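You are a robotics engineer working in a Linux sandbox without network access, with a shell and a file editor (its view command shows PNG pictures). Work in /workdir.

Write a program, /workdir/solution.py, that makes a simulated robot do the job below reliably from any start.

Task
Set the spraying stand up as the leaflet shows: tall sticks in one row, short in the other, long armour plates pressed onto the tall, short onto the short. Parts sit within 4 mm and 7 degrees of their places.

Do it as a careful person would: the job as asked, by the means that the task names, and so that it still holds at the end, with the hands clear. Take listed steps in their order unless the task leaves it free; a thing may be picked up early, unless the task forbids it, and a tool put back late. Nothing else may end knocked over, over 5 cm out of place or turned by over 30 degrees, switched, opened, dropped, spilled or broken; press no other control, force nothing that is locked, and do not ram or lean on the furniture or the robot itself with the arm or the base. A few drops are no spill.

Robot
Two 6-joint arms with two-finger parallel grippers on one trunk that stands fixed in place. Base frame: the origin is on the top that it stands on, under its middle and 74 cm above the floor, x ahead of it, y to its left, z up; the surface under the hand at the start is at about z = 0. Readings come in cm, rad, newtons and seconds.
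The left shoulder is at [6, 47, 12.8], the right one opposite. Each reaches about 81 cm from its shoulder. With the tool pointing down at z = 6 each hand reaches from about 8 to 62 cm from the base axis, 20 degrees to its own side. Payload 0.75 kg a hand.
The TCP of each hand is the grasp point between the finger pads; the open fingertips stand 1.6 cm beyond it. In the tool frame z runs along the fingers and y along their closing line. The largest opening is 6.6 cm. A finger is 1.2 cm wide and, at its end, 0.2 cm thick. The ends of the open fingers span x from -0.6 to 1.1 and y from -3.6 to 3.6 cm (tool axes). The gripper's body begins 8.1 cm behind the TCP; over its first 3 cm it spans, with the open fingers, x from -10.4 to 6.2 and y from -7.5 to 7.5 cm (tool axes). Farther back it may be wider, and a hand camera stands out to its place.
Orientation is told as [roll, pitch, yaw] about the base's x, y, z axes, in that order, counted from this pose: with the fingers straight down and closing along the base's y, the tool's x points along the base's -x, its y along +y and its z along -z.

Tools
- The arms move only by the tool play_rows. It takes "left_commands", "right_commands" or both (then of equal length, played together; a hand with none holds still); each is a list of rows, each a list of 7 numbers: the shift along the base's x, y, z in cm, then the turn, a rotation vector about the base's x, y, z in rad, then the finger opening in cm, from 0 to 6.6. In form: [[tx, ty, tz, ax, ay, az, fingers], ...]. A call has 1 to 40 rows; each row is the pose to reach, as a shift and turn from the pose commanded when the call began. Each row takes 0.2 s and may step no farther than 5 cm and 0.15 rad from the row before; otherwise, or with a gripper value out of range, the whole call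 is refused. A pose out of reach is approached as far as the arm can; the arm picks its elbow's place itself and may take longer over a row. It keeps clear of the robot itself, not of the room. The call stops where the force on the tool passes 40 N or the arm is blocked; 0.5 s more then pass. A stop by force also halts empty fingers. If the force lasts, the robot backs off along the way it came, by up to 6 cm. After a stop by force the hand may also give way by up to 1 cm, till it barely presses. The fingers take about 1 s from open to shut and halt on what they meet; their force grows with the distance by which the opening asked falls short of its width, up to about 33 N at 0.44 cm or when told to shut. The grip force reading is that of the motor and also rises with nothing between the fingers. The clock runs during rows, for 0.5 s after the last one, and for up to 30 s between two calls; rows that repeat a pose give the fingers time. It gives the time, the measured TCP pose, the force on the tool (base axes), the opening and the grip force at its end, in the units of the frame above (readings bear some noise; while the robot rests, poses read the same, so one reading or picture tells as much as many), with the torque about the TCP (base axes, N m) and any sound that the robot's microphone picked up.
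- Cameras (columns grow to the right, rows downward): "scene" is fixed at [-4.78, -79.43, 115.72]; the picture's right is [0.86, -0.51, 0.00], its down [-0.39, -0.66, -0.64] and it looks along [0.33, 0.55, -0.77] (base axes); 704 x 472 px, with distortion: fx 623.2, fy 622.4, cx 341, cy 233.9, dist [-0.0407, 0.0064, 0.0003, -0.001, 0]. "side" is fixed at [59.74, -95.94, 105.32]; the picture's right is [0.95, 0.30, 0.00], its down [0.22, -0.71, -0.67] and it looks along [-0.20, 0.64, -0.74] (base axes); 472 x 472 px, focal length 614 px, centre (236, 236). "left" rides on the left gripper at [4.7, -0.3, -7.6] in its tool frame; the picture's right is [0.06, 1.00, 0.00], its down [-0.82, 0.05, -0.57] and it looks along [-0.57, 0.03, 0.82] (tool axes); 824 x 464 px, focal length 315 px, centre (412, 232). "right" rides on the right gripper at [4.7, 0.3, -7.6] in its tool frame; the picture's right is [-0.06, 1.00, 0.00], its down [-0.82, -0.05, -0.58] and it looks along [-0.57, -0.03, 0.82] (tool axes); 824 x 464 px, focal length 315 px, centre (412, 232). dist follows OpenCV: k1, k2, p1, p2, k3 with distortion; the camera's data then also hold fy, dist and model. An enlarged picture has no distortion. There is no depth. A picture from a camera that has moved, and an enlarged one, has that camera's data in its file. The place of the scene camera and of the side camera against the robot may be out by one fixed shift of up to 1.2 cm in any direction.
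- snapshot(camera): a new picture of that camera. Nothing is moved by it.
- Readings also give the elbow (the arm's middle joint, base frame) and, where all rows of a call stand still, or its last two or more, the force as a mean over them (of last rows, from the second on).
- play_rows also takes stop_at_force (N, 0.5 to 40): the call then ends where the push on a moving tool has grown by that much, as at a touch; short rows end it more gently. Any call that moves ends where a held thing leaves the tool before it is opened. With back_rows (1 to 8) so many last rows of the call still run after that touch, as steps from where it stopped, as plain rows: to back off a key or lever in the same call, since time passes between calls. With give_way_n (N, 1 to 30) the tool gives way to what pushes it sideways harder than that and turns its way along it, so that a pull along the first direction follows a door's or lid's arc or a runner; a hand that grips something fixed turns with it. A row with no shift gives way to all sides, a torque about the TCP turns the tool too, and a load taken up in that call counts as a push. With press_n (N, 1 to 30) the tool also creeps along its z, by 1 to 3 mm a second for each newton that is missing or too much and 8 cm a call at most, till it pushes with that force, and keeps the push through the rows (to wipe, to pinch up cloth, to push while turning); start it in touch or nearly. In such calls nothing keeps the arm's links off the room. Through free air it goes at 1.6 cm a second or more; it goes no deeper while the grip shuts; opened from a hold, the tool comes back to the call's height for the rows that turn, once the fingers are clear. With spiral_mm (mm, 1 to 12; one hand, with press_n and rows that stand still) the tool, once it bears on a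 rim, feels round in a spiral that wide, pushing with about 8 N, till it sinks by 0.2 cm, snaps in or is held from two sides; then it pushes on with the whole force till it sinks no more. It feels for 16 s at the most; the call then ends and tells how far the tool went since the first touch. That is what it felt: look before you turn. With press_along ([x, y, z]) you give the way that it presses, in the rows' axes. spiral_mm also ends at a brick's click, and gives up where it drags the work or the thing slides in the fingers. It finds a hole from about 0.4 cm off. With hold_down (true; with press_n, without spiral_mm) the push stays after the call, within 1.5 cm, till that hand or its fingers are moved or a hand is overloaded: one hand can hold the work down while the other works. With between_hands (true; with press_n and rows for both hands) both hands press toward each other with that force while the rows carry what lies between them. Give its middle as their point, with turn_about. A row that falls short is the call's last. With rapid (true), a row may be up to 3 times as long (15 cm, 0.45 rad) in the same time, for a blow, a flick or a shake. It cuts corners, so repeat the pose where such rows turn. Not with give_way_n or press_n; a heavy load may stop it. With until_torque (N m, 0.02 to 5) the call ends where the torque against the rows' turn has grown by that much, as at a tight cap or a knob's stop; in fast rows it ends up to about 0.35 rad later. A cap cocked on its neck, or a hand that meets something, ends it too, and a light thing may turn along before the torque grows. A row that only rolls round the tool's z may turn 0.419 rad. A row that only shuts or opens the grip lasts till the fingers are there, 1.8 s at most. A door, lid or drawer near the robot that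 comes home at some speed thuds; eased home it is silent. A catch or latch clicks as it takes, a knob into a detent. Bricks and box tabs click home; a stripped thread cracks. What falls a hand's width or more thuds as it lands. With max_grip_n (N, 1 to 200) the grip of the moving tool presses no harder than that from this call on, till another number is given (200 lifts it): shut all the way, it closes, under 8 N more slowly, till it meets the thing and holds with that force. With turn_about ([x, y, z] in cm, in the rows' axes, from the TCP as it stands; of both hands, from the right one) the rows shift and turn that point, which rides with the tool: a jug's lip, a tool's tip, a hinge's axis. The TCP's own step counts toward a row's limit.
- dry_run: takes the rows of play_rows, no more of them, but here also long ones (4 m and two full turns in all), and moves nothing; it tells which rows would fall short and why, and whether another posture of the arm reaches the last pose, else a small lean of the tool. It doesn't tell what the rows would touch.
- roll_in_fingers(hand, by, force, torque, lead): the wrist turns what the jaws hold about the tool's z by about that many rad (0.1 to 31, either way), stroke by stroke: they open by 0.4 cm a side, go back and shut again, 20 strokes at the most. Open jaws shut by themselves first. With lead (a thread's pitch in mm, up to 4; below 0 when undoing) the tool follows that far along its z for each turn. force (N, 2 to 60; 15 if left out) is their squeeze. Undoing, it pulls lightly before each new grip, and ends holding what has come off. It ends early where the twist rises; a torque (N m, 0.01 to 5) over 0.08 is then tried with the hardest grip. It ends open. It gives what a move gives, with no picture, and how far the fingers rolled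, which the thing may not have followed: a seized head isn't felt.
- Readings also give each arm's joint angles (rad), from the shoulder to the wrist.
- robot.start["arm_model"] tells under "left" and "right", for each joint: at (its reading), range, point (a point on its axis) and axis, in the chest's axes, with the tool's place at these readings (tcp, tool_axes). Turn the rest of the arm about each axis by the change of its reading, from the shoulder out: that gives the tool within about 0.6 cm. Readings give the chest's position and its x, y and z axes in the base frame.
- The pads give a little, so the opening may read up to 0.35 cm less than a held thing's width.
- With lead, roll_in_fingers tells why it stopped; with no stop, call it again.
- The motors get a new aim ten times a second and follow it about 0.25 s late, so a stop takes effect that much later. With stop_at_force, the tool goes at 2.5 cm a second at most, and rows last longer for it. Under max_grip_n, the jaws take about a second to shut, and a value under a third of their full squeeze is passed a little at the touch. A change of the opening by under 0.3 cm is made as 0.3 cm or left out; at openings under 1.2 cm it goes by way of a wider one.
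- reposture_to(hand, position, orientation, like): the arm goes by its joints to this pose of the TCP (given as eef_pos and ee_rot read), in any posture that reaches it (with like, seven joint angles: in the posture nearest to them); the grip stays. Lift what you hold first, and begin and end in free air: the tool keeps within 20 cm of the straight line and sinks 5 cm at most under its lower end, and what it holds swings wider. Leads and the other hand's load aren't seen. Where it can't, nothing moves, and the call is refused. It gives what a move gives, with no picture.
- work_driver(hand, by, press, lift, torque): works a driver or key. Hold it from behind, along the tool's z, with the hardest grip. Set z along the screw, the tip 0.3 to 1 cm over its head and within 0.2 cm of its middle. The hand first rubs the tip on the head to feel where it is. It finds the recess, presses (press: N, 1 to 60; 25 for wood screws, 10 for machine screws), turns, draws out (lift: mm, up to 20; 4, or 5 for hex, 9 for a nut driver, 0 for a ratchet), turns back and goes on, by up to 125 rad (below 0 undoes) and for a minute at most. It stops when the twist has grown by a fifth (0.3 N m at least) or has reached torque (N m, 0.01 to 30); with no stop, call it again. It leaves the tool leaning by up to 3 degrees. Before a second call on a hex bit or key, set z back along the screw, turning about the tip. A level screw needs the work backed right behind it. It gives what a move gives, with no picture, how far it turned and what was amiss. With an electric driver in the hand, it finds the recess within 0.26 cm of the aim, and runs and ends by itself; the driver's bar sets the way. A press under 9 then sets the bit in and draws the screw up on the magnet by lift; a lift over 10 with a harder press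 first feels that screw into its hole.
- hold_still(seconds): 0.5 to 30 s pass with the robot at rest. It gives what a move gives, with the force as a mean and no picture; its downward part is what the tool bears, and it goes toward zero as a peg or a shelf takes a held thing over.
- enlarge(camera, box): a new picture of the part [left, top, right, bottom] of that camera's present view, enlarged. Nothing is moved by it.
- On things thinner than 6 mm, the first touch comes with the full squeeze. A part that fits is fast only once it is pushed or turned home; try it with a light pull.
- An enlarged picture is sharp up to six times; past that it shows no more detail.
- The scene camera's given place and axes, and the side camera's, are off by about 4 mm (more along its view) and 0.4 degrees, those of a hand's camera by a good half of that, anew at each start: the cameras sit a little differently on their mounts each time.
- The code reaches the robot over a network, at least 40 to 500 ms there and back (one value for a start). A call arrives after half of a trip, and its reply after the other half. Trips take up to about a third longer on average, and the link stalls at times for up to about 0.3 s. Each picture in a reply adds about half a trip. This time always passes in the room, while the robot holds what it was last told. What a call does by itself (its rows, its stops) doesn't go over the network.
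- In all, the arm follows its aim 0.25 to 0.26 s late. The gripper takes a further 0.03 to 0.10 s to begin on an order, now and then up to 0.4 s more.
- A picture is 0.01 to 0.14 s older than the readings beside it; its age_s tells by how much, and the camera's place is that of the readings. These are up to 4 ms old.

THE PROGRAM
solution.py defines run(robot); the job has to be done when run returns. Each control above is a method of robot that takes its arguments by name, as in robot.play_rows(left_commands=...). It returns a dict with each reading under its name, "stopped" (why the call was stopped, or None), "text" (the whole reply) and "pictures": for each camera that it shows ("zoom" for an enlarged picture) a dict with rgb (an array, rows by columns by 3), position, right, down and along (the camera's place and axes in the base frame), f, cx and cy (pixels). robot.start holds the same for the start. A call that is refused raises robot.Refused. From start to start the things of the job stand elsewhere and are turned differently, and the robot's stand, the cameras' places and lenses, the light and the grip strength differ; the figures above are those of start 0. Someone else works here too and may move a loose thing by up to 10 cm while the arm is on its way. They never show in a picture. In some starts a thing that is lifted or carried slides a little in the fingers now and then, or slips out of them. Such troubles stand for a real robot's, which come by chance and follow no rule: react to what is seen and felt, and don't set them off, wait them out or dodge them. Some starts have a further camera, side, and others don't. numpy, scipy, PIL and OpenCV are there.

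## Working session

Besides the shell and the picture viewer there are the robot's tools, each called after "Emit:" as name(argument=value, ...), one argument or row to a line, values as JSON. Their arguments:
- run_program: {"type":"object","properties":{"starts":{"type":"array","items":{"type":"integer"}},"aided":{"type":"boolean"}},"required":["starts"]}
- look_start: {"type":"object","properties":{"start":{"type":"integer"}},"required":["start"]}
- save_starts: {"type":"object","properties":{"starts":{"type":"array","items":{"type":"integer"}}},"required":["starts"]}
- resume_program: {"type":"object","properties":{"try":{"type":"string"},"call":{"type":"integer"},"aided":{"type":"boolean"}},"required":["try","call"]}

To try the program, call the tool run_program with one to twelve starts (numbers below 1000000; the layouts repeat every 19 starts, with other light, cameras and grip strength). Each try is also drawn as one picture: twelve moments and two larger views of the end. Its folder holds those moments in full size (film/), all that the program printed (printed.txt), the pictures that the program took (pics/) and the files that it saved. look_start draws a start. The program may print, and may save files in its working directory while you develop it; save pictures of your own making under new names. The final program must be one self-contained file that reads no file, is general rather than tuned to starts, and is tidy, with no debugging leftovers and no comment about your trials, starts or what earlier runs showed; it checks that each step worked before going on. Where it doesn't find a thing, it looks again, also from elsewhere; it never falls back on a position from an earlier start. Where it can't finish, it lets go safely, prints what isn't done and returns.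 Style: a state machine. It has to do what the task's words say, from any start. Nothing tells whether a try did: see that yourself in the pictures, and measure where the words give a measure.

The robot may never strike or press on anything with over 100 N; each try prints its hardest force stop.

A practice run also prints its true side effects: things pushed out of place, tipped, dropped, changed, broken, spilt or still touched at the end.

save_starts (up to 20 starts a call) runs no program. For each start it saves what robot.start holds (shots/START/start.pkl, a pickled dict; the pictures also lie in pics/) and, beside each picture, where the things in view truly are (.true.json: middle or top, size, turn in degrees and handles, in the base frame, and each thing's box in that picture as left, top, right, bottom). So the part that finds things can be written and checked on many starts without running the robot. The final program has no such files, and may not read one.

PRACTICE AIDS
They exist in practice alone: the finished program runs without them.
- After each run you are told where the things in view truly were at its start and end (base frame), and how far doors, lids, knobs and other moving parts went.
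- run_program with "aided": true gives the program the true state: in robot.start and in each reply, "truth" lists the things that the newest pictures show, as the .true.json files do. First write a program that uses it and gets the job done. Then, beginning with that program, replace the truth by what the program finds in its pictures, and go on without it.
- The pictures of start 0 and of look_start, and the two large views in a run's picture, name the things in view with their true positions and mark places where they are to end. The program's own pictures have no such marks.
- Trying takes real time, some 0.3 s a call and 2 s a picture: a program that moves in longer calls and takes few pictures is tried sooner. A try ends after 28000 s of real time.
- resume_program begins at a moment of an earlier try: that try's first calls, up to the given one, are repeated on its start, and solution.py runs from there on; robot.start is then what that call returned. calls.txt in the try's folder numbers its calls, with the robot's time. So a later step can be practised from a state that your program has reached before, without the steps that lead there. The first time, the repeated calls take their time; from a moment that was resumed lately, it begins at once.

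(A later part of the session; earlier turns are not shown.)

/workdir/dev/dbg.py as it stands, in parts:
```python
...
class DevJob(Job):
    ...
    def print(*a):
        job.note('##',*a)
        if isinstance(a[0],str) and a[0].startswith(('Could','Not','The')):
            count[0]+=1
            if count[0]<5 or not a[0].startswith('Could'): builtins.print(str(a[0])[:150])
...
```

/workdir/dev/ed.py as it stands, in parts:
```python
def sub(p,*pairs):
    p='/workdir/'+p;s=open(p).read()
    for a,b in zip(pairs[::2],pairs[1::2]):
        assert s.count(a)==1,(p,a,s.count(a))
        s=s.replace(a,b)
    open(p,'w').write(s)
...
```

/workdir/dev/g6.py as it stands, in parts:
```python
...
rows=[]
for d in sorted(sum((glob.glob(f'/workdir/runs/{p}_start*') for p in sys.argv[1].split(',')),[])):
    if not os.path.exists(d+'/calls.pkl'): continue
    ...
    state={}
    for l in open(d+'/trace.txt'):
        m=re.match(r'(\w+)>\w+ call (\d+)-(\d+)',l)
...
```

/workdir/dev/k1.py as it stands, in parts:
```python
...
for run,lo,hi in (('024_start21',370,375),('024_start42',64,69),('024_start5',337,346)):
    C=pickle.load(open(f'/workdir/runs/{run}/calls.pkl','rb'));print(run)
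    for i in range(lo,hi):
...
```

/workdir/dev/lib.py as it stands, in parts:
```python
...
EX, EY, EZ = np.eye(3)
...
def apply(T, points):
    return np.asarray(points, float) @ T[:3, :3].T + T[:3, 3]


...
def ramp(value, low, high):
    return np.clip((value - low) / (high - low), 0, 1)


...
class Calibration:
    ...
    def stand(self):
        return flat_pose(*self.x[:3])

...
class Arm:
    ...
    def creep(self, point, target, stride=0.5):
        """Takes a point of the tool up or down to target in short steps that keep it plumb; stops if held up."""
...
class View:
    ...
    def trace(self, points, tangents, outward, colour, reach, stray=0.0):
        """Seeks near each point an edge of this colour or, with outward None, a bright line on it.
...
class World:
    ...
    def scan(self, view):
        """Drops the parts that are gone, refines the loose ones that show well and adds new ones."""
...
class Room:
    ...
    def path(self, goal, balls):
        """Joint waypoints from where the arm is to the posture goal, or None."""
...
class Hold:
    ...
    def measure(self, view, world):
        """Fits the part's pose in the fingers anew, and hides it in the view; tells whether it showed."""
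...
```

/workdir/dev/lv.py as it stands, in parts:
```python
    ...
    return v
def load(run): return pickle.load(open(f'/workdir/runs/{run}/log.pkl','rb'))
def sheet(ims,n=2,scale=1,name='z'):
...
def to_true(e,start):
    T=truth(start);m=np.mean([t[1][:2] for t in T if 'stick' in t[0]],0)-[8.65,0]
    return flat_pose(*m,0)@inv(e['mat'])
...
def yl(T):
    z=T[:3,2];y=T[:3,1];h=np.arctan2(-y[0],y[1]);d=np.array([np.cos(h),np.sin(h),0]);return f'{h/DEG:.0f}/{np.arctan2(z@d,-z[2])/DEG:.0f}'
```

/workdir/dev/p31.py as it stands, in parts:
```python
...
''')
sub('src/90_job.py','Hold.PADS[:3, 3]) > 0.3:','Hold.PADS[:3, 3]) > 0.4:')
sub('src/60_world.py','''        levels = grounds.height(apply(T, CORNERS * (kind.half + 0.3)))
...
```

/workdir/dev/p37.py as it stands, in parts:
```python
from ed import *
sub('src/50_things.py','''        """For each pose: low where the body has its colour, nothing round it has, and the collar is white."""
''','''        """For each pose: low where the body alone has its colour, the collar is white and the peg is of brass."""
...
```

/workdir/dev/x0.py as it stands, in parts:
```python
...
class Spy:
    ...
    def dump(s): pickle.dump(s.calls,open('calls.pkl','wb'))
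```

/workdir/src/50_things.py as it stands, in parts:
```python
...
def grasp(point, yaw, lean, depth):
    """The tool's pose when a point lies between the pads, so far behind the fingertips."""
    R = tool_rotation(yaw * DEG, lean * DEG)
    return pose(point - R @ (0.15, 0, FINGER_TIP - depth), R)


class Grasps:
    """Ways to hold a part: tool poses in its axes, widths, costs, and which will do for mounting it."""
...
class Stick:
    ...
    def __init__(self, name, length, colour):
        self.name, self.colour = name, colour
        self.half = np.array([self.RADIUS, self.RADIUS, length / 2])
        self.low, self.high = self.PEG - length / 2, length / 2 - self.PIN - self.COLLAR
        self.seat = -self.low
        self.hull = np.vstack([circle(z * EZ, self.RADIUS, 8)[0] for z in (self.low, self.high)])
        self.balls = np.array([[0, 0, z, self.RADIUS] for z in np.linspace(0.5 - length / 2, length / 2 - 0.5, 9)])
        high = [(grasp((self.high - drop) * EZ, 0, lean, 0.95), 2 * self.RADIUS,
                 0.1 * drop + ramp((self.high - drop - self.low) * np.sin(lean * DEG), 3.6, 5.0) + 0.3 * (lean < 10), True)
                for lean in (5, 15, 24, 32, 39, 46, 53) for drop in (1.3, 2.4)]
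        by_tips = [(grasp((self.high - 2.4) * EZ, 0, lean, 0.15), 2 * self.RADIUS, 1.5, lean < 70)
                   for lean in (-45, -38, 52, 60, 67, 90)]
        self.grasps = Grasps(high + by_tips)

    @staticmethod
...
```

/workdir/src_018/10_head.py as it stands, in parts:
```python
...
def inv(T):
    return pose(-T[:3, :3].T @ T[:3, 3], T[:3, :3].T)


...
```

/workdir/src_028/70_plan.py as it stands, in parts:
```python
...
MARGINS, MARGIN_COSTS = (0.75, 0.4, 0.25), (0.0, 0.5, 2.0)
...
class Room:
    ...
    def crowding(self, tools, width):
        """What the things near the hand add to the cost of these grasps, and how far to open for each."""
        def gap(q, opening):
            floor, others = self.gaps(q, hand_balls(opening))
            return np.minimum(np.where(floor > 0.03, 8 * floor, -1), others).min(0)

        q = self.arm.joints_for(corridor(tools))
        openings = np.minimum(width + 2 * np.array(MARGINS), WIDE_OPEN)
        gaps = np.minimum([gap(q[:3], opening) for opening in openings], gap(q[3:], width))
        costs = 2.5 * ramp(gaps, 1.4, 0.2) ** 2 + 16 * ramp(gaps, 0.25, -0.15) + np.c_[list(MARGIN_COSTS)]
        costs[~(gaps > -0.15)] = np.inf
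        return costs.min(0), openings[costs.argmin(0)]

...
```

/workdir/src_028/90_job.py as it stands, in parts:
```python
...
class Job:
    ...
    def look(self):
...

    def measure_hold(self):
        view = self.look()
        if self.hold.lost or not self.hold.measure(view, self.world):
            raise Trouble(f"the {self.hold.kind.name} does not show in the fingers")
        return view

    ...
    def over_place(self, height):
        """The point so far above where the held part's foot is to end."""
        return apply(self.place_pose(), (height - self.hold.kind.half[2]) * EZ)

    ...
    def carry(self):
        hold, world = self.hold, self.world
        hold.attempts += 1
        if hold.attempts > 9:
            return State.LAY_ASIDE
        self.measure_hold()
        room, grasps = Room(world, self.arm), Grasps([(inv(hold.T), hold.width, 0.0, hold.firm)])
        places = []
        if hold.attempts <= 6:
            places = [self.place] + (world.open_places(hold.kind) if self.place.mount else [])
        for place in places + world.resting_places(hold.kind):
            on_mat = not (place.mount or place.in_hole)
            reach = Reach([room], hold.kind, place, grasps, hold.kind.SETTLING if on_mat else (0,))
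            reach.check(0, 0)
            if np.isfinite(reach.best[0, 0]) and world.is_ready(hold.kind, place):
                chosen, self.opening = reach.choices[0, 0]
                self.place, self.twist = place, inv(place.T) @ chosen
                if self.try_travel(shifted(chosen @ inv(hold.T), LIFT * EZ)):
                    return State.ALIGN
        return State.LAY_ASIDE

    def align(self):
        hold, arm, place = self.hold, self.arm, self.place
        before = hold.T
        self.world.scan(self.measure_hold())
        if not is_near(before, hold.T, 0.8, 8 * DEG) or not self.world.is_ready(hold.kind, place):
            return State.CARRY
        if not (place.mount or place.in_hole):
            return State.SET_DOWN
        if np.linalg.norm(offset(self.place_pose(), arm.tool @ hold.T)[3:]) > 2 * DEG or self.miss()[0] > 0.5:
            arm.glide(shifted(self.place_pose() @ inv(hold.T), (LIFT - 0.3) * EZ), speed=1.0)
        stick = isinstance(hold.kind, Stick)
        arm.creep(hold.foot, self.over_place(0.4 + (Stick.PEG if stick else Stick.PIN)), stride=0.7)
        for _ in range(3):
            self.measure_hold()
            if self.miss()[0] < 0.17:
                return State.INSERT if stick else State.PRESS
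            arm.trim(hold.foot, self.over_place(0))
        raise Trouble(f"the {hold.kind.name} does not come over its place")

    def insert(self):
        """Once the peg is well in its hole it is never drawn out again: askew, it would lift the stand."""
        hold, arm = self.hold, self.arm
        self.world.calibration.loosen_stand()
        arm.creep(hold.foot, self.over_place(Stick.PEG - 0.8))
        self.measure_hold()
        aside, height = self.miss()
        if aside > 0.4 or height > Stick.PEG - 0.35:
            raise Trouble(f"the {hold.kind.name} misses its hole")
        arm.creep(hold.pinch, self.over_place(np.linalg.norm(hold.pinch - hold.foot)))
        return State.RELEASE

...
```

```bash
cd /workdir/dev; cat > m1.py <<'EOF'
from lv import *
import re,glob,os
rows=[]
for d in sorted(sum((glob.glob(f'/workdir/runs/{p}_start*') for p in '016,018,019,024,028'.split(',')),[])):
    if not os.path.exists(d+'/calls.pkl') or not os.path.exists(d+'/trace.txt'): continue
    C=pickle.load(open(d+'/calls.pkl','rb'));L=pickle.load(open(d+'/log.pkl','rb'))
    if not L or not C[5][2].get('truth'): continue
    for l in open(d+'/trace.txt'):
        m=re.match(r'PRESS>\w+ call (\d+)-(\d+) look (\d+)',l)
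        if not m: continue
        a,b,lk=map(int,m.groups());e=L[lk-1];T0=C[a-1][2]['truth'];h=e['arm'];tcp=e['tool'][:3,3]
        if not T0: continue
        pl=[t for t in T0 if 'plate' in t['name'] and t['centre'][2]>8.6 and np.linalg.norm(t['centre']-tcp)<3]
        if not pl: continue
        pl=pl[0];sts=[t for t in T0 if 'stick' in t['name'] and t['tilt']<10 and abs(apply(inv(e['stand']),t['centre'])[1])<10]
        own=[t for t in sts if np.linalg.norm(np.subtract(t['centre'],pl['centre'])[:2])<1]
        if not own: continue
        own=own[0];J=0;first=None;prev=[t for t in sts if t is not own]
        for i in range(a,min(b,a+8)):
            T=C[i][2].get('truth') or [];new=[]
            for t in prev:
                u=min([u for u in T if u['name']==t['name']] or [t],key=lambda u:np.linalg.norm(np.subtract(u['centre'],t['centre'])))
                if np.linalg.norm(np.subtract(u['centre'],t['centre']))<.8:
                    j=abs((u['yaw']-t['yaw']+180)%360-180);J=max(J,j);new.append(u)
                    if j>3 and first is None: first=i-a
            prev=new
        s=apply(inv(e['stand']),apply(inv(to_true(e,int(d.split('start')[1]))),own['centre']))
        rows.append(dict(run=d[-11:],J=J,first=first,kind=pl['name'][0],arm=h[0],col=int(round(s[1]/5.4+1.5)),n=len(sts),off=np.subtract(pl['centre'],own['centre'])[:2],ptilt=pl['tilt'],pyaw=pl['yaw'],syaw=own['yaw'],stilt=own['tilt'],sz=own['centre'][2],lean=yl(e['tool']),op=e['opening'],gf=C[a][2].get(h+'_grasp_force')))
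pickle.dump(rows,open('/workdir/v/m1.pkl','wb'))
print(len(rows))
for r in rows:
    if r['J']>3: print(*[f'{v:.0f}' if k in('J','pyaw','syaw') else v for k,v in r.items()])
import collections
for key in ('kind','arm','col','ptilt'):
    print(key,{v:(sum(r['J']>3 for r in rows if r[key]==v),sum(r[key]==v for r in rows)) for v in sorted({r[key] for r in rows})})
for name,f in (('off',lambda r:round(np.linalg.norm(r['off']),1)),('syaw',lambda r:int(r['syaw']%90//15)),('op',lambda r:round(r['op']/.02)*2),('lean',lambda r:abs(int(r['lean'].split('/')[1]))//10),('J',lambda r:min(int(r['J']),5))):
    print(name,{v:(sum(r['J']>3 for r in rows if f(r)==v),sum(f(r)==v for r in rows)) for v in sorted({f(r) for r in rows})})
EOF
python3 m1.py
```

```text
313
/016_start5 67 0 l r 1 4 [-0.1  0.1] 1 -90 -151 0 6.5 90/15 1.72 33.3
/016_start6 8 1 l l 3 4 [-0.1  0.1] 1 -90 -121 0 6.5 -90/-1 1.71 32.6
018_start21 71 2 l r 2 4 [ 0.  -0.1] 0 90 -120 0 6.5 90/22 1.72 33.5
018_start26 67 2 s r 1 8 [-0.1 -0.1] 1 90 -118 0 5.0 90/8 1.71 33.4
018_start29 73 2 s l 3 8 [0.  0.1] 1 -90 -4 0 5.0 -90/1 1.69 33.0
018_start29 20 3 s r 2 8 [-0.1 -0.1] 2 90 168 0 5.0 90/14 1.73 32.6
019_start41 32 1 l r 1 4 [-0.1  0. ] 0 90 73 0 6.5 90/23 1.7 32.6
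019_start42 137 1 l r 0 4 [-0.1  0. ] 1 -89 166 0 6.5 90/24 1.7 32.9
019_start44 102 3 s r 2 8 [ 0.  -0.1] 1 -89 -118 0 5.0 91/7 1.72 33.0
024_start29 171 3 l r 1 4 [0.1 0.1] 4 89 -120 0 6.5 88/13 1.73 33.2
028_start52 163 1 s l 2 8 [0.1 0.2] 1 91 -119 0 5.0 -89/7 1.72 32.7
028_start56 17 2 s l 3 8 [0.1 0.1] 1 90 -29 0 5.0 -90/1 1.69 32.8
028_start59 98 1 s r 0 8 [-0.1  0.1] 0 -90 -86 0 5.0 -90/-0 1.68 33.1
028_start59 38 1 s r 3 8 [0.1 0. ] 2 90 -159 0 5.0 89/14 1.72 32.2
kind {'l': (6, 204), 's': (8, 109)}
arm {'l': (4, 130), 'r': (10, 183)}
col {0: (2, 72), 1: (4, 71), 2: (4, 74), 3: (4, 96)}
ptilt {0: (3, 47), 1: (8, 177), 2: (2, 73), 3: (0, 9), 4: (1, 4), 5: (0, 1), 7: (0, 2)}
off {np.float64(0.0): (0, np.int64(49)), np.float64(0.1): (13, np.int64(218)), np.float64(0.2): (1, np.int64(45)), np.float64(0.3): (0, np.int64(1))}
syaw {0: (1, 33), 1: (2, 47), 2: (0, 27), 3: (1, 30), 4: (7, 114), 5: (3, 62)}
op {168: (3, 36), 170: (2, 57), 172: (9, 220)}
lean {0: (7, 165), 1: (4, 41), 2: (3, 97), 3: (0, 10)}
J {0: (0, 291), 1: (0, 7), 2: (0, 1), 5: (14, 14)}
```

```bash
cd /workdir/dev; cat > m2.py <<'EOF'
import pickle,numpy as np
R=pickle.load(open('/workdir/v/m1.pkl','rb'));J=np.array([r['J']>3 for r in R]);s=np.array([r['syaw'] for r in R]);p=np.array([r['pyaw'] for r in R])
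for name,a in(('stick',s),('rel',s-p)):
    for per in(90,60,45,36,30,22.5,20,18,15,11.25):
        z=np.exp(2j*np.pi*a/per);d=z[J].mean()-z.mean();g=np.random.default_rng(0)
        null=np.abs([z[g.choice(len(z),J.sum(),replace=False)].mean()-z.mean() for _ in range(4000)])
        print(name,per,f'all {abs(z.mean()):.2f} jolt {abs(z[J].mean()):.2f} at {np.angle(z[J].mean())/2/np.pi*per:.1f} p {np.mean(null>abs(d)):.3f}')
b=((s+15)%30-15);print([(int(v),int(J[b==v].sum()),int((b==v).sum())) for v in np.unique(b)])
EOF
python3 m2.py
```

```text
stick 90 all 0.30 jolt 0.49 at -22.5 p 0.444
stick 60 all 0.33 jolt 0.29 at -1.3 p 0.117
stick 45 all 0.23 jolt 0.41 at 19.3 p 0.408
stick 36 all 0.16 jolt 0.64 at -10.8 p 0.003
stick 30 all 0.14 jolt 0.44 at -0.4 p 0.023
stick 22.5 all 0.05 jolt 0.32 at -7.5 p 0.255
stick 20 all 0.24 jolt 0.21 at 0.3 p 0.228
stick 18 all 0.17 jolt 0.58 at 5.9 p 0.007
stick 15 all 0.62 jolt 0.59 at 0.8 p 0.534
stick 11.25 all 0.18 jolt 0.45 at 5.3 p 0.301
rel 90 all 0.30 jolt 0.49 at -22.7 p 0.430
rel 60 all 0.33 jolt 0.28 at 28.4 p 0.114
rel 45 all 0.22 jolt 0.41 at 19.2 p 0.388
rel 36 all 0.14 jolt 0.63 at 7.0 p 0.003
rel 30 all 0.13 jolt 0.44 at -0.4 p 0.024
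rel 22.5 all 0.05 jolt 0.31 at -7.6 p 0.273
rel 20 all 0.24 jolt 0.24 at -9.9 p 0.204
rel 18 all 0.19 jolt 0.57 at 5.7 p 0.011
rel 15 all 0.63 jolt 0.60 at 0.6 p 0.662
rel 11.25 all 0.19 jolt 0.49 at 5.2 p 0.237
[(-15, 0, 61), (-14, 1, 29), (-13, 0, 7), (-12, 1, 3), (-11, 0, 4), (-10, 0, 2), (-9, 1, 2), (-8, 0, 2), (-7, 0, 3), (-5, 0, 2), (-4, 1, 4), (-3, 0, 1), (-2, 0, 3), (-1, 2, 16), (0, 2, 35), (1, 2, 36), (2, 2, 20), (3, 0, 9), (4, 1, 3), (5, 0, 3), (6, 0, 5), (7, 0, 1), (8, 0, 4), (9, 0, 1), (10, 0, 4), (11, 0, 13), (12, 0, 17), (13, 1, 7), (14, 0, 16)]
```

```bash
cd /workdir/dev; cat > p38.py <<'EOF'
from ed import *
sub('src/50_things.py','''        self.grasps = Grasps(high + by_tips)
''','''        anywhere = [(grasp(z * EZ, 0, lean, 0.15), 2 * self.RADIUS, 3.0, False)
                    for z in np.linspace(self.low + 0.35, self.high - 0.3, 6) for lean in range(40, 141, 10)]
        self.grasps = Grasps(high + by_tips + anywhere)
''')
sub('src/70_plan.py','''        costs = 2.5 * ramp(gaps, 1.4, 0.2) ** 2 + 16 * ramp(gaps, 0.25, -0.15) + np.c_[list(MARGIN_COSTS)]
        costs[~(gaps > -0.15)] = np.inf
''','''        costs = 2.5 * ramp(gaps, 1.4, 0.2) ** 2 + 24 * ramp(gaps, 0.25, -0.35) + np.c_[list(MARGIN_COSTS)]
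        costs[~(gaps > -0.35)] = np.inf
''')
sub('src/90_job.py','''    def measure_hold(self):
        view = self.look()
        if self.hold.lost or not self.hold.measure(view, self.world):
''','''    def measure_hold(self, strict=True):
        """Looks how the part sits in the fingers; unless strict, it is enough that they feel it."""
        view = self.look()
        if self.hold.lost or (not self.hold.measure(view, self.world) and strict):
''','''        self.measure_hold()
        room, grasps''','''        self.measure_hold(strict=False)
        room, grasps''','''        before = hold.T
        self.world.scan(self.measure_hold())
''','''        before = hold.T
        self.world.scan(self.measure_hold(strict=False))
''','''        """Once the peg is well in its hole it is never drawn out again: askew, it would lift the stand."""
''','''        """The peg is led most of the way and slides home by itself: held askew, it would jam and lift the stand."""
''','''        arm.creep(hold.pinch, self.over_place(np.linalg.norm(hold.pinch - hold.foot)))
''','''        arm.creep(hold.pinch, self.over_place(0.5 + np.linalg.norm(hold.pinch - hold.foot)))
''')
EOF
python3 p38.py; ./build.sh; python3 k10.py; n=$(grep -n "DROP" ../runs/019_start48/trace.txt | tail -1 | cut -d: -f1); sed -n "$((n+28)),$((n+62))p" ../runs/019_start48/trace.txt | cut -c1-190 | grep -v "SEARCH"
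```

```text
37 49 t [-6.37 26.41  1.4 ] ax[-0.2   0.98 -0.  ] cost 5.8 l 101/-38 at1.4 op2.7 direct True 1s
37 121 s [ -6.68 -29.74   1.4 ] ax[-0.03 -1.   -0.  ] cost 11.8 r -92/20 at-1.6 op2.7 direct False 1s
37 125 s [-16.91  -9.69   1.4 ] ax[-0.5   0.87 -0.  ] cost 5.9 r 120/-38 at-0.1 op2.7 direct True 1s
39 41 t [ 1.38 12.43  3.23] ax[-0.11  0.87 -0.49] cost 11.0 l 90/-31 at1.3 op2.7 direct False 1s
39 41 t [ 3.62 -6.78  3.8 ] ax[ 0.38 -0.92 -0.  ] cost 12.9 r -68/-10 at3.4 op2.7 direct False 2s
41 66 t [-3.2   9.58  3.81] ax[-0.97  0.24 -0.  ] cost 9.7 l 166/-30 at1.4 op2.7 direct True 1s
41 114 t [ 9.86 -5.87  0.6 ] ax[-0.02  1.   -0.  ] NONE 0s
42 67 t [-2.83 30.05  2.28] ax[-0.95  0.22 -0.23] cost 7.4 l 170/-45 at1.4 op2.7 direct True 1s
42 105 t [9.79 8.48 0.6 ] ax[-0.02  1.   -0.  ] NONE 0s
42 136 t [ 1.03 -3.1   3.8 ] ax[-0.52 -0.85  0.  ] cost 24.7 r -122/-30 at3.5 op1.7 direct False 2s
48 123 s [0.13 1.54 3.8 ] ax[-0.26 -0.97 -0.  ] cost 26.2 l -105/-0 at-0.2 op1.7 direct False 3s
48 124 s [-32.78 -25.38   0.6 ] ax[-0.76  0.65 -0.  ] cost 5.8 r 140/-38 at-0.1 op2.7 direct True 1s
50 57 t [10.44 -2.63  0.6 ] ax[ 0.02 -1.    0.  ] NONE 1s
50 76 t [8.91 6.03 1.39] ax[-0.55  0.83 -0.  ] cost 12.4 l 124/-10 at-1.7 op2.7 direct False 1s
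51 45 t [-0.57  7.12  3.8 ] ax[-0.93  0.36 -0.  ] cost 9.7 l 160/-30 at1.4 op2.7 direct True 1s
51 59 t [ 8.13 21.57  1.78] ax[ 0.88 -0.31 -0.37] cost 10.9 l -12/-3 at-1.8 op2.7 direct False 1s
52 118 s [ 0.14 -0.73  3.8 ] ax[ 0.59  0.8  -0.  ] cost 25.8 r 54/21 at-1.6 op2.0 direct False 3s
54 113 s [0.6  5.74 3.8 ] ax[ 0.99 -0.15  0.  ] cost 25.9 l -9/21 at-0.9 op1.7 direct False 3s
CHOOSE>APPROACH call 400-400 look 113 t None cpu 0.0 right short stick [ 44.59 -28.54   4.63] up[-0. -0.  1.] w1.2 -> 4 cost 2.3 z[ 0.22  0.13 -0.97]
APPROACH>GRIP call 400-402 look 114 t None cpu 0.6 
GRIP>CARRY call 402-411 look 115 t 816.5 cpu 0.1 
CARRY>ALIGN call 411-413 look 116 t 820.8 cpu 0.2  hold [0.3  0.   1.29] found 0.88 seen 1.00 miss [0.12 2.9 ]
ALIGN>INSERT call 413-421 look 119 t None cpu 1.9  hold [0.3  0.   1.31] found 0.80 seen 1.00 miss [0.11 1.71]
INSERT>RELEASE call 421-426 look 120 t 839.8 cpu 0.2  hold [ 0.29 -0.    1.35] found 0.75 seen 1.00 miss [ 0.1  -0.07]
RELEASE>CHECK call 426-428 look 120 t 844.0 cpu 0.0 
CHECK>CHOOSE call 428-429 look 121 t None cpu 2.0 [-0.05  0.05  0.01 -0.12  0.03 -0.21]False
CHOOSE>APPROACH call 438-438 look 125 t None cpu 0.5 right short stick [  9.29 -24.96   0.6 ] up[-1. -0. -0.] w1.2 -> 6 cost 5.8 z[ 0.47 -0.4  -0.79]
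APPROACH>GRIP call 438-440 look 126 t None cpu 0.3 
## Could not close the fingers on the part: the short stick is not where it was
GRIP>RECOVER call 440-442 look 127 t None cpu 0.1 
RECOVER>CHOOSE call 442-445 look 128 t None cpu 0.2 
CHOOSE>APPROACH call 445-445 look 128 t None cpu 0.6 right short stick [  9.44 -24.98   0.65] up[-1. -0. -0.] w1.2 -> 6 cost 7.5 z[ 0.54 -0.46 -0.71]
APPROACH>GRIP call 445-448 look 129 t None cpu 0.2 
GRIP>CARRY call 448-453 look 130 t 901.4 cpu 0.2 
CARRY>ALIGN call 453-456 look 131 t 912.9 cpu 0.5  hold [0.32 0.   1.45] found 0.65 seen 1.00 miss [0.17 2.34]
## Could not line the part up just above its place: the short stick does not show in the fingers
ALIGN>RECOVER call 456-457 look 132 t None cpu 0.2  hold [0.32 0.   1.45] found 0.38 seen 1.00 miss [0.16 2.35]
RECOVER>CARRY call 457-458 look 132 t 915.7 cpu 0.0  hold [0.32 0.   1.45] found 0.38 seen 1.00 miss [0.06 3.29]
## Could not bring the part over its place: the short stick does not show in the fingers
CARRY>RECOVER call 458-459 look 133 t None cpu 0.2  hold [0.32 0.   1.45] found 0.38 seen 1.00 miss [0.02 3.35]
RECOVER>CARRY call 459-459 look 133 t None cpu 0.0  hold [0.32 0.   1.45] found 0.38 seen 1.00 miss [0.02 3.35]
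## Could not bring the part over its place: the short stick does not show in the fingers
CARRY>RECOVER call 459-460 look 134 t None cpu 0.2  hold [0.32 0.   1.45] found 0.38 seen 1.00 miss [0.03 3.37]
RECOVER>CARRY call 460-460 look 134 t None cpu 0.0  hold [0.32 0.   1.45] found 0.38 seen 1.00 miss [0.03 3.37]
## Could not bring the part over its place: the short stick does not show in the fingers
```

```bash
cd /workdir; ls; ls src dev; wc -l src/*.py solution.py; cat dev/build.sh
```

```text
__pycache__
dev
pics
runs
shots
solution.py
src
src_016
src_018
src_019
src_028
start0
v
dev:
a1.py
a10.py
a11.py
a12.py
a13.py
a14.py
a15.py
a16.py
a17.py
a18.py
a19.py
a2.py
a20.py
a21.py
a22.py
a3.py
a4.py
a5.py
a6.py
a7.py
a8.py
a9.py
b1.py
b2.py
b3.py
b4.py
b5.py
b6.py
b7.py
base.py
build.sh
c1.py
c10.py
c11.py
c12.py
c13.py
c2.py
c3.py
c4.py
c5.py
c6.py
c7.py
c8.py
c9.py
d1.py
d2.py
d3.py
d4.py
d5.py
d6.py
d7.py
dbg.py
e1.py
e2.py
e3.py
e4.py
ed.py
ed1.py
f1.py
f2.py
f3.py
f4.py
f5.py
f6.py
f7.py
fault.py
g1.py
g2.py
g3.py
g4.py
g5.py
g6.py
g7.py
g8.py
g9.py
h1.py
h2.py
i1.py
j1.py
j2.py
k1.py
k10.py
k11.py
k2.py
k3.py
k4.py
k5.py
k6.py
k7.py
k8.py
k9.py
lib.py
lv.py
m1.py
m2.py
mkj.py
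p30.py
p31.py
p32.py
p33.py
p34.py
p35.py
p36.py
p37.py
p38.py
stop.py
t1.py
ut.py
x0.py
x1.py
x1r.py
x2r.py
x3r.py
x_self.py
xj1.py
xj2.py
xj3.py
xj4.py
xj5.py
xj6.py
zz.py

src:
10_head.py
20_kin.py
25_arm.py
30_view.py
40_locate.py
50_things.py
60_world.py
70_plan.py
80_hold.py
90_job.py
   138 src/10_head.py
   116 src/20_kin.py
   213 src/25_arm.py
   224 src/30_view.py
   173 src/40_locate.py
   410 src/50_things.py
   347 src/60_world.py
   309 src/70_plan.py
    92 src/80_hold.py
   486 src/90_job.py
  2508 solution.py
  5016 total
#!/bin/bash
cd /workdir; cat src/*.py > dev/lib.py; cat src/*.py "$@" > solution.py; python3 -m py_compile solution.py
```

```bash
cd /workdir; cat src/90_job.py
```

```text
# -------------------------------------------------------- the state machine

class State(enum.Enum):
    ORIENT = "calibrate the arms and find the fixtures"
    CHOOSE = "decide which part goes where next"
    SEARCH = "look for parts that are not accounted for"
    APPROACH = "hover over the part and measure it"
    GRIP = "close the fingers on the part"
    CARRY = "bring the part over its place"
    ALIGN = "line the part up just above its place"
    INSERT = "put a stick into its hole"
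    PRESS = "press a plate onto its stick"
    SET_DOWN = "lay a part on the mat"
    LAY_ASIDE = "get rid of a part that is held badly"
    RELEASE = "let go and draw back"
    CHECK = "see that the part is where it was put"
    THUMB = "press a stiff plate home with the shut fingers"
    TURN = "turn a mounted plate into line"
    INSPECT = "look over the whole stand"
    RECOVER = "get clear after a step went wrong"
    FINISH = "park the arms and report"


class Job:
    # Tool poses for the first looks, for the left arm: offset from the mat's middle, yaw and lean in degrees.
    SURVEY = [((0, 37, 25), -90, -10), ((-8, 25, 22), 0, -15), ((-10, 20, 20), -180, -5),
              ((4, 17, 20), -70, 5), ((-6, 22, 17), -45, 20), ((6, 32, 20), 40, 0)]
    MAX_TROUBLES, MAX_SEARCHES, MAX_INSPECTIONS, MAX_STATES = 40, 14, 16, 1200
    MAX_FAILURES = 5
    SKEW_TOLERANCE = 3.5 * DEG

    def __init__(self, robot):
        self.robot = robot
        self.random = np.random.default_rng(0)
        self.balance = {name: white_balance(picture["rgb"]) for name, picture in robot.start["pictures"].items()}
        self.world = self.locator = self.arm = None
        self.leg = self.hold = self.place = self.goal = None
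        self.twist, self.opening = np.eye(4), WIDE_OPEN
        self.troubles = self.searches = self.inspections = 0
        self.cleared, self.inspected = set(), set()

    def run(self):
        state = State.ORIENT
        for _ in range(self.MAX_STATES):
            state = self.step(state)
            if state is State.FINISH or self.troubles > self.MAX_TROUBLES:
                break
        if self.hold:
            self.step(State.LAY_ASIDE)
        self.step(State.FINISH)

    def step(self, state):
        try:
            return getattr(self, state.name.lower())()
        except (Trouble, self.robot.Refused) as trouble:
            print(f"Could not {state.value}: {trouble}")
            self.troubles += 1
            return State.FINISH if state is State.ORIENT else State.RECOVER

    # Looking and moving

    def look(self):
        name = self.arm.name
        picture = self.robot.snapshot(camera=name)["pictures"][name]
        if self.balance[name] is None:
            self.balance[name] = white_balance(picture["rgb"])
        view = View(picture, self.balance["scene"] if self.balance[name] is None else self.balance[name])
        view.marks = self.locator.locate(self.arm, view)
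        return view

    def try_travel(self, T, opening=None):
        """Takes the tool to the pose T, if there is a free way; empty fingers open so far."""
        arm = self.arm
        balls = self.hold.balls() if self.hold else hand_balls(max(arm.opening, opening))
        waypoints = Room(self.world, arm).path(arm.joints_for(T), balls)
        if waypoints is not None:
            arm.grip = arm.grip if self.hold else opening
            arm.move(waypoints)
        return waypoints is not None

    def travel(self, T, opening=None):
        if not self.try_travel(T, opening):
            raise Trouble(f"there is no free way for the {self.arm.name} arm")

    def park(self):
        self.travel(pose(self.arm.kin.shoulder + (27, 0, 11), tool_rotation(0, 10 * DEG)), self.arm.grip)

    def use(self, arm):
        """Makes this arm the one at work; the other one waits at its own side."""
        if self.arm not in (None, arm):
            self.park()
        self.arm = arm

    def look_at(self, points, weights):
        vantage = find_vantage(self.world, points, weights, self.arm, self.random)
        if vantage is None:
            raise Trouble("no arm can get a view")
        self.use(vantage[0])
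        self.travel(vantage[1], WIDE_OPEN)
        return self.look()

    def survey(self, arm, jitter):
        self.use(arm)
        views = []
        for shift, yaw, lean in self.SURVEY:
            position = self.world.mat[:3, 3] + np.multiply(shift, (1, arm.side, 1))
            position[:2] += self.random.uniform(-jitter, jitter, 2)
            self.travel(pose(position, tool_rotation(yaw * arm.side * DEG, lean * DEG)), WIDE_OPEN)
            views.append(self.look())
        return [view for view in views if view.marks]

    def find_racks_and_leaflet(self, views):
        """Seeks them in these views; tells whether both racks are known now."""
        world = self.world
        for kind in (TALL_STICK, SHORT_STICK):
            rack = None if kind in world.racks else find_rack(views, world.mat, kind)
            if rack is not None:
                world.add_rack(kind, rack, views)
        world.leaflet = find_leaflet(views, world.mat)
        return len(world.racks) == 2

    def measure_hold(self, strict=True):
        """Looks how the part sits in the fingers; unless strict, it is enough that they feel it."""
        view = self.look()
        if self.hold.lost or (not self.hold.measure(view, self.world) and strict):
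            raise Trouble(f"the {self.hold.kind.name} does not show in the fingers")
        return view

    def place_pose(self):
        """The pose in which the held part is to be let go."""
        return (self.world.seat(*self.place.mount) if self.place.mount else self.place.T) @ self.twist

    def over_place(self, height):
        """The point so far above where the held part's foot is to end."""
        return apply(self.place_pose(), (height - self.hold.kind.half[2]) * EZ)

    def miss(self):
        """How far the held part's foot is beside its place, and how far above it."""
        gap = apply(self.arm.tool, self.hold.foot) - self.over_place(0)
        return np.linalg.norm(gap[:2]), gap[2]

    def reach_mounted(self, T):
        """Hovers over the mounted plate in question as if it had the pose T; returns the leg that grips it so."""
        part = self.world.mounted[self.place.mount]
        part.failures += 1
        self.inspected.clear()
        self.leg = leg = find_handle(self.world, part, T)
        if leg is None:
            raise Trouble(f"the {part.kind.name} is out of reach")
        self.use(leg.arm)
        self.travel(backed(T @ leg.grasp, BACK_OFF), leg.opening)
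        self.look()
        return leg

    # Choosing

    def blocked_later(self):
        """A leg that moves a plate from where the growing rows would wall it in, or None."""
        world, later = self.world, copy.copy(self.world)
        stand = Solids([(world.calibration.stand, (*STAND_HALF, STAND_TOP))])
        for part in world.loose:
            kind, earlier = part.kind, list(STEPS)[:list(STEPS).index(part.kind)]
            pending = {place.mount: Part(other, place.T) for other in earlier for place in world.open_places(other)}
            if isinstance(kind, Stick) or not pending or part in self.cleared or stand.distance(part.centre) > 5.9:
                continue
            later.loose = [other for other in world.loose if other.kind not in earlier]
            later.mounted = {**world.mounted, **pending}
            now, then = (Planner(state, kind, [part]).route(state.resting_places(kind), direct=True)
                         for state in (world, later))
            if now and (then is None or then.cost > now.cost + 1.5) and part.failures < 3:
                return Planner(world, kind, [part]).route(world.resting_places(kind, upright=True)) or now
            self.cleared.add(part)
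        return None

    def next_leg(self, kind):
        """The next leg towards the place that is begun or, else, the one that is hardest to fill."""
        world = self.world
        parts = [part for part in world.loose if part.kind is kind and part.failures < self.MAX_FAILURES]
        planner = Planner(world, kind, parts)
        places = [place for place in world.open_places(kind) if world.is_free(kind, place.T)]
        for choice in ([place for place in places if place.mount == self.goal], places):
            routes = [(leg, place) for place in choice for leg in [planner.route([place])] if leg]
            if routes:
                leg, place = max(routes, key=lambda route: route[0].cost)
                self.goal = place.mount
                return leg
        for part in world.loose:
            if not all(world.is_free(kind, place.T, only=part) for place in world.open_places(kind)):
                return Planner(world, part.kind, [part]).route(world.resting_places(part.kind))
        return None

    def touch_up(self):
        """The state that sets right a mounted plate which is not home or not in line, or None."""
        for mount, part in self.world.mounted.items():
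            if isinstance(part.kind, Plate) and part.failures < self.MAX_FAILURES:
                self.place = Place(self.world.seat(*mount), mount=mount)
                if not part.home and part.failures < self.MAX_FAILURES - 1:
                    return State.THUMB
                if abs(self.world.skew(mount)) > self.SKEW_TOLERANCE:
                    return State.TURN
        return None

    # States

    def orient(self):
        pictures = self.robot.start["pictures"]
        fixed = [name for name in ("scene", "side") if self.balance.get(name) is not None]
        mat = find_mat([View(pictures[name], self.balance[name]) for name in fixed]) if fixed else None
        if mat is None:
            raise Trouble("the mat does not show")
        calibration = Calibration(("left", "right"), np.r_[mat[:2, 3], 0])
        arms = [Arm(self.robot, name, calibration) for name in ("left", "right")]
        self.world, self.locator, self.arm = World(calibration, mat, arms), Locator(calibration, mat), arms[1]
        views = {arm: [] for arm in arms}
        for turn, arm in enumerate(3 * arms):
            views[arm] = views[arm][-3:] + self.survey(arm, 3.0 * (turn > 1))
            seen = sum(views.values(), [])
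            stand = find_stand(seen, mat) if seen and not self.locator.stand_known else None
            if stand is not None:
                calibration.x[:3], self.locator.stand_known = stand, True
            if self.locator.stand_known and min(map(len, views.values())) >= 3 and self.find_racks_and_leaflet(seen):
                self.world.suspect()
                for view in seen:
                    self.world.scan(view)
                return State.CHOOSE
        raise Trouble("the stand or a rack of sticks does not show")

    def choose(self):
        world, self.leg = self.world, None
        kind = next((kind for kind in STEPS if world.open_places(kind)), None)
        state = self.touch_up()
        if state or kind is None:
            return state or State.INSPECT
        if any(world.missing(kind) > 0 for kind in STEPS) and self.searches < self.MAX_SEARCHES:
            return State.SEARCH
        self.leg = self.blocked_later() or self.next_leg(kind)
        if self.leg is None:
            self.searches, self.troubles = 0, self.troubles + 5
            world.loose = [part for part in world.loose if part.kind is not kind]
            world.suspect()
            raise Trouble(f"no {kind.name} is in sight and in reach")
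        return State.APPROACH

    def search(self):
        world = self.world
        self.searches += 1
        doubtful = [part.centre + 0.7 * EZ for part in world.loose if isinstance(part.kind, Plate)
                    and max((sight.scale_at(part.centre) for sight in part.sights), default=0) < 12]
        world.scan(self.look_at(np.vstack([world.cells, *doubtful]), np.r_[world.unseen + 1e-6, [3.0] * len(doubtful)]))
        if all(world.missing(kind) <= 0 for kind in STEPS):
            self.searches = 0
        return State.CHOOSE

    def approach(self):
        leg, world = self.leg, self.world
        part, kind = leg.part, leg.part.kind
        part.failures += 0.4
        self.inspected.clear()
        self.use(leg.arm)
        for _ in range(3):
            hover = backed(part.T @ leg.grasp, BACK_OFF)
            self.travel(hover, leg.opening)
            view = self.look()
            if not world.study(part, view):
                world.forget(part)
            world.scan(view)
            leg.opening = Room(world, self.arm, part).opening_for(part.T @ leg.grasp, leg.width)
            if part not in world.loose or part.kind is not kind or leg.opening is None:
                break
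            if is_near(hover, backed(part.T @ leg.grasp, BACK_OFF), 1.0, 8 * DEG):
                return State.GRIP
        return State.CHOOSE

    def grip(self):
        leg, arm, part = self.leg, self.arm, self.leg.part
        part.failures += 0.6
        arm.grip, before = leg.opening, part.T
        arm.glide(backed(part.T @ leg.grasp, 2.2))
        if not self.world.study(part, self.look()) or not is_near(before, part.T, 0.6, 10 * DEG):
            raise Trouble(f"the {part.kind.name} is not where it was")
        if arm.settle(part.T @ leg.grasp, Hold.PADS[:3, 3]) > 0.5:
            raise Trouble(f"the fingers do not get down to the {part.kind.name}")
        hold = Hold(arm, part, leg.width)
        arm.set_grip(0)
        if not leg.width - 0.45 < arm.opening < leg.width + 0.6:
            raise Trouble(f"the fingers closed to {arm.opening} cm on a {part.kind.name}")
        self.hold, self.place, self.twist = hold, leg.place, np.eye(4)
        self.world.loose.remove(part)
        if isinstance(part.kind, Stick) and part.upright:
            arm.creep(hold.pinch, part.centre * [1, 1, 0] + (apply(arm.tool, hold.pinch)[2] + 1.2) * EZ, stride=0.65)
        arm.glide(shifted(arm.tool, (part.centre[2] + LIFT - apply(arm.tool, hold.T[:3, 3])[2]) * EZ), speed=1.0)
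        return State.CARRY

    def carry(self):
        hold, world = self.hold, self.world
        hold.attempts += 1
        if hold.attempts > 9:
            return State.LAY_ASIDE
        self.measure_hold(strict=False)
        room, grasps = Room(world, self.arm), Grasps([(inv(hold.T), hold.width, 0.0, hold.firm)])
        places = []
        if hold.attempts <= 6:
            places = [self.place] + (world.open_places(hold.kind) if self.place.mount else [])
        for place in places + world.resting_places(hold.kind):
            on_mat = not (place.mount or place.in_hole)
            reach = Reach([room], hold.kind, place, grasps, hold.kind.SETTLING if on_mat else (0,))
            reach.check(0, 0)
            if np.isfinite(reach.best[0, 0]) and world.is_ready(hold.kind, place):
                chosen, self.opening = reach.choices[0, 0]
                self.place, self.twist = place, inv(place.T) @ chosen
                if self.try_travel(shifted(chosen @ inv(hold.T), LIFT * EZ)):
                    return State.ALIGN
        return State.LAY_ASIDE

    def align(self):
        hold, arm, place = self.hold, self.arm, self.place
        before = hold.T
        self.world.scan(self.measure_hold(strict=False))
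        if not is_near(before, hold.T, 0.8, 8 * DEG) or not self.world.is_ready(hold.kind, place):
            return State.CARRY
        if not (place.mount or place.in_hole):
            return State.SET_DOWN
        if np.linalg.norm(offset(self.place_pose(), arm.tool @ hold.T)[3:]) > 2 * DEG or self.miss()[0] > 0.5:
            arm.glide(shifted(self.place_pose() @ inv(hold.T), (LIFT - 0.3) * EZ), speed=1.0)
        stick = isinstance(hold.kind, Stick)
        arm.creep(hold.foot, self.over_place(0.4 + (Stick.PEG if stick else Stick.PIN)), stride=0.7)
        for _ in range(3):
            self.measure_hold()
            if self.miss()[0] < 0.17:
                return State.INSERT if stick else State.PRESS
            arm.trim(hold.foot, self.over_place(0))
        raise Trouble(f"the {hold.kind.name} does not come over its place")

    def insert(self):
        """The peg is led most of the way and slides home by itself: held askew, it would jam and lift the stand."""
        hold, arm = self.hold, self.arm
        self.world.calibration.loosen_stand()
        arm.creep(hold.foot, self.over_place(Stick.PEG - 0.8))
        self.measure_hold()
        aside, height = self.miss()
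        if aside > 0.4 or height > Stick.PEG - 0.35:
            raise Trouble(f"the {hold.kind.name} misses its hole")
        arm.creep(hold.pinch, self.over_place(0.5 + np.linalg.norm(hold.pinch - hold.foot)))
        return State.RELEASE

    def press(self):
        """The plate is tried lightly on its pin, and eased again, before it is loaded."""
        hold, arm = self.hold, self.arm
        self.world.calibration.loosen_stand()
        snaps = arm.snaps
        for height in (0.0, 1.1, 0.0):
            if arm.snaps == snaps:
                arm.creep(hold.foot, self.over_place(height))
        if arm.snaps == snaps and self.miss()[1] < 0.8:
            for _ in arm.push(hold.foot, self.over_place(0.25)[2], (6, 9, 12, 15, 18, 20, 22, 24, 26)):
                if arm.snaps > snaps or not -0.45 < self.miss()[1] < 0.65:
                    break
            arm.relax()
        hold.part.home = arm.snaps > snaps
        if not hold.part.home:
            self.measure_hold()
            if self.miss()[1] < -0.8:
                self.world.strike_off((hold.kind.stick, self.place.mount[1]))
            if not is_near(arm.tool @ hold.T, self.place_pose(), 0.5, 10 * DEG):
                raise Trouble(f"the {hold.kind.name} does not go onto its pin")
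        return State.RELEASE

    def set_down(self):
        self.arm.settle(shifted(self.place_pose() @ inv(self.hold.T), 0.08 * EZ), self.hold.T[:3, 3])
        return State.RELEASE

    def lay_aside(self):
        arm, hold = self.arm, self.hold
        tool = next((tool for tool in find_drops(self.world, hold) if self.try_travel(shifted(tool, LIFT * EZ))), None)
        self.look()
        if tool is None:
            room = Room(self.world, arm)
            falls = np.arange(0, 30, 0.2)
            gaps = np.minimum(*room.gaps(arm.joints_for([shifted(arm.tool, -fall * EZ) for fall in falls]), hold.balls()))
            tool = shifted(arm.tool, -falls[np.argmin(gaps > 0.2)] * EZ)
        arm.settle(tool, hold.T[:3, 3])
        arm.set_grip(arm.opening + 1.5)
        self.hold, self.searches = None, 0
        self.world.suspect(apply(arm.tool, hold.T[:3, 3]))
        arm.glide(backed(arm.tool, BACK_OFF))
        self.world.scan(self.look())
        return State.CHOOSE

    def release(self):
        arm, part, place = self.arm, self.hold.part, self.place
        arm.set_grip(self.opening)
        self.hold = self.leg = None
        part.T, part.sights, part.failures, part.failed_grasps = place.T, [], 0, []
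        if place.mount:
            self.world.mounted[place.mount] = part
        else:
            self.world.loose.append(part)
        arm.glide(backed(arm.tool, BACK_OFF))
        return State.CHECK

    def check(self):
        view = self.look()
        if self.place.mount:
            self.world.verify(self.place.mount, view)
        self.world.scan(view)
        return State.CHOOSE

    def thumb(self):
        leg = self.reach_mounted(self.place.T)
        arm, part, seat, snaps = self.arm, leg.part, self.world.seat(*self.place.mount), self.arm.snaps
        arm.set_grip(0)
        tool, top = seat @ leg.grasp, apply(seat, part.kind.half * EZ)
        tip = min(finger_corners(0, 1, FINGER[:1])[::2], key=lambda corner: apply(tool, corner)[2])
        arm.glide(shifted(tool, top + 1.4 * EZ - apply(tool, tip)), speed=1.0)
        arm.trim(tip, top)
        arm.creep(tip, top + 0.6 * EZ)
        if np.linalg.norm((apply(arm.tool, tip) - top)[:2]) > 0.35:
            raise Trouble(f"the fingers do not come over the {part.kind.name}")
        for _ in arm.push(tip, top[2] + 0.2, range(8, 37, 4)):
            if arm.snaps > snaps or apply(arm.tool, tip)[2] < top[2] - 0.6:
                break
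        arm.relax()
        part.home = arm.snaps > snaps
        arm.glide(shifted(backed(arm.tool, BACK_OFF - 2), EZ))
        arm.set_grip(WIDE_OPEN)
        return State.CHECK

    def turn(self):
        """Fingers that shut on a plate's sides turn it, with its stick, into line with themselves."""
        mount = self.place.mount
        skew = self.world.skew(mount)
        twist = flat_pose(0, 0, skew - np.clip(skew, -20 * DEG, 20 * DEG))
        leg = self.reach_mounted(self.place.T @ twist)
        arm, aim = self.arm, self.world.seat(*mount) @ twist
        arm.glide(backed(aim @ leg.grasp, 2.2))
        if arm.settle(aim @ leg.grasp, Hold.PADS[:3, 3]) > 0.4:
            raise Trouble(f"the fingers do not get round the {leg.part.kind.name}")
        arm.set_grip(0)
        arm.set_grip(leg.opening)
        leg.part.T = aim
        arm.glide(backed(arm.tool, BACK_OFF))
        return State.CHECK

    def inspect(self):
        world = self.world
        waiting = [mount for mount in world.mounted if isinstance(mount[0], Plate) and mount not in self.inspected]
        if not waiting or self.inspections >= self.MAX_INSPECTIONS:
            return State.FINISH
        self.inspections += 1
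        view = self.look_at(np.array([world.seat(*mount)[:3, 3] + 0.8 * EZ for mount in waiting]), np.ones(len(waiting)))
        self.inspected.update(mount for mount in waiting if world.verify(mount, view))
        return State.CHOOSE

    def recover(self):
        arm, hold = self.arm, self.hold
        if hold and not hold.lost:
            aside, height = self.miss()
            if aside < 2 and height < LIFT - 0.5:
                arm.creep(hold.foot, apply(arm.tool, hold.foot) + (LIFT - max(height, 0)) * EZ)
            return State.CARRY
        if hold:
            self.hold, self.searches = None, 0
            self.world.suspect(arm.tool[:3, 3])
        elif self.leg:
            self.leg.part.failed_grasps.append((self.leg.arm, self.leg.part.T @ self.leg.grasp))
        arm.set_grip(max(arm.opening + 1.0, 3.0))
        if np.minimum(*Room(self.world, arm).gaps(arm.q, hand_balls(arm.opening))) < 1.5:
            arm.glide(backed(arm.tool, 4.0))
        self.world.scan(self.look())
        return State.CHOOSE

    def finish(self):
        mounted = self.world.mounted if self.world else {}
        undone = [f"{kind.name} {hole % 4 + 1}" for kind, holes in STEPS.items() for hole in holes
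                  if (kind, hole) not in mounted or (isinstance(kind, Plate) and not (
                      mounted[kind, hole].home and abs(self.world.skew((kind, hole))) < 7 * DEG))]
        print("Not done: " + ", ".join(undone) if undone else "The stand is set up.")
        if self.arm:
            self.park()
        return State.FINISH


def run(robot):
    Job(robot).run()
```

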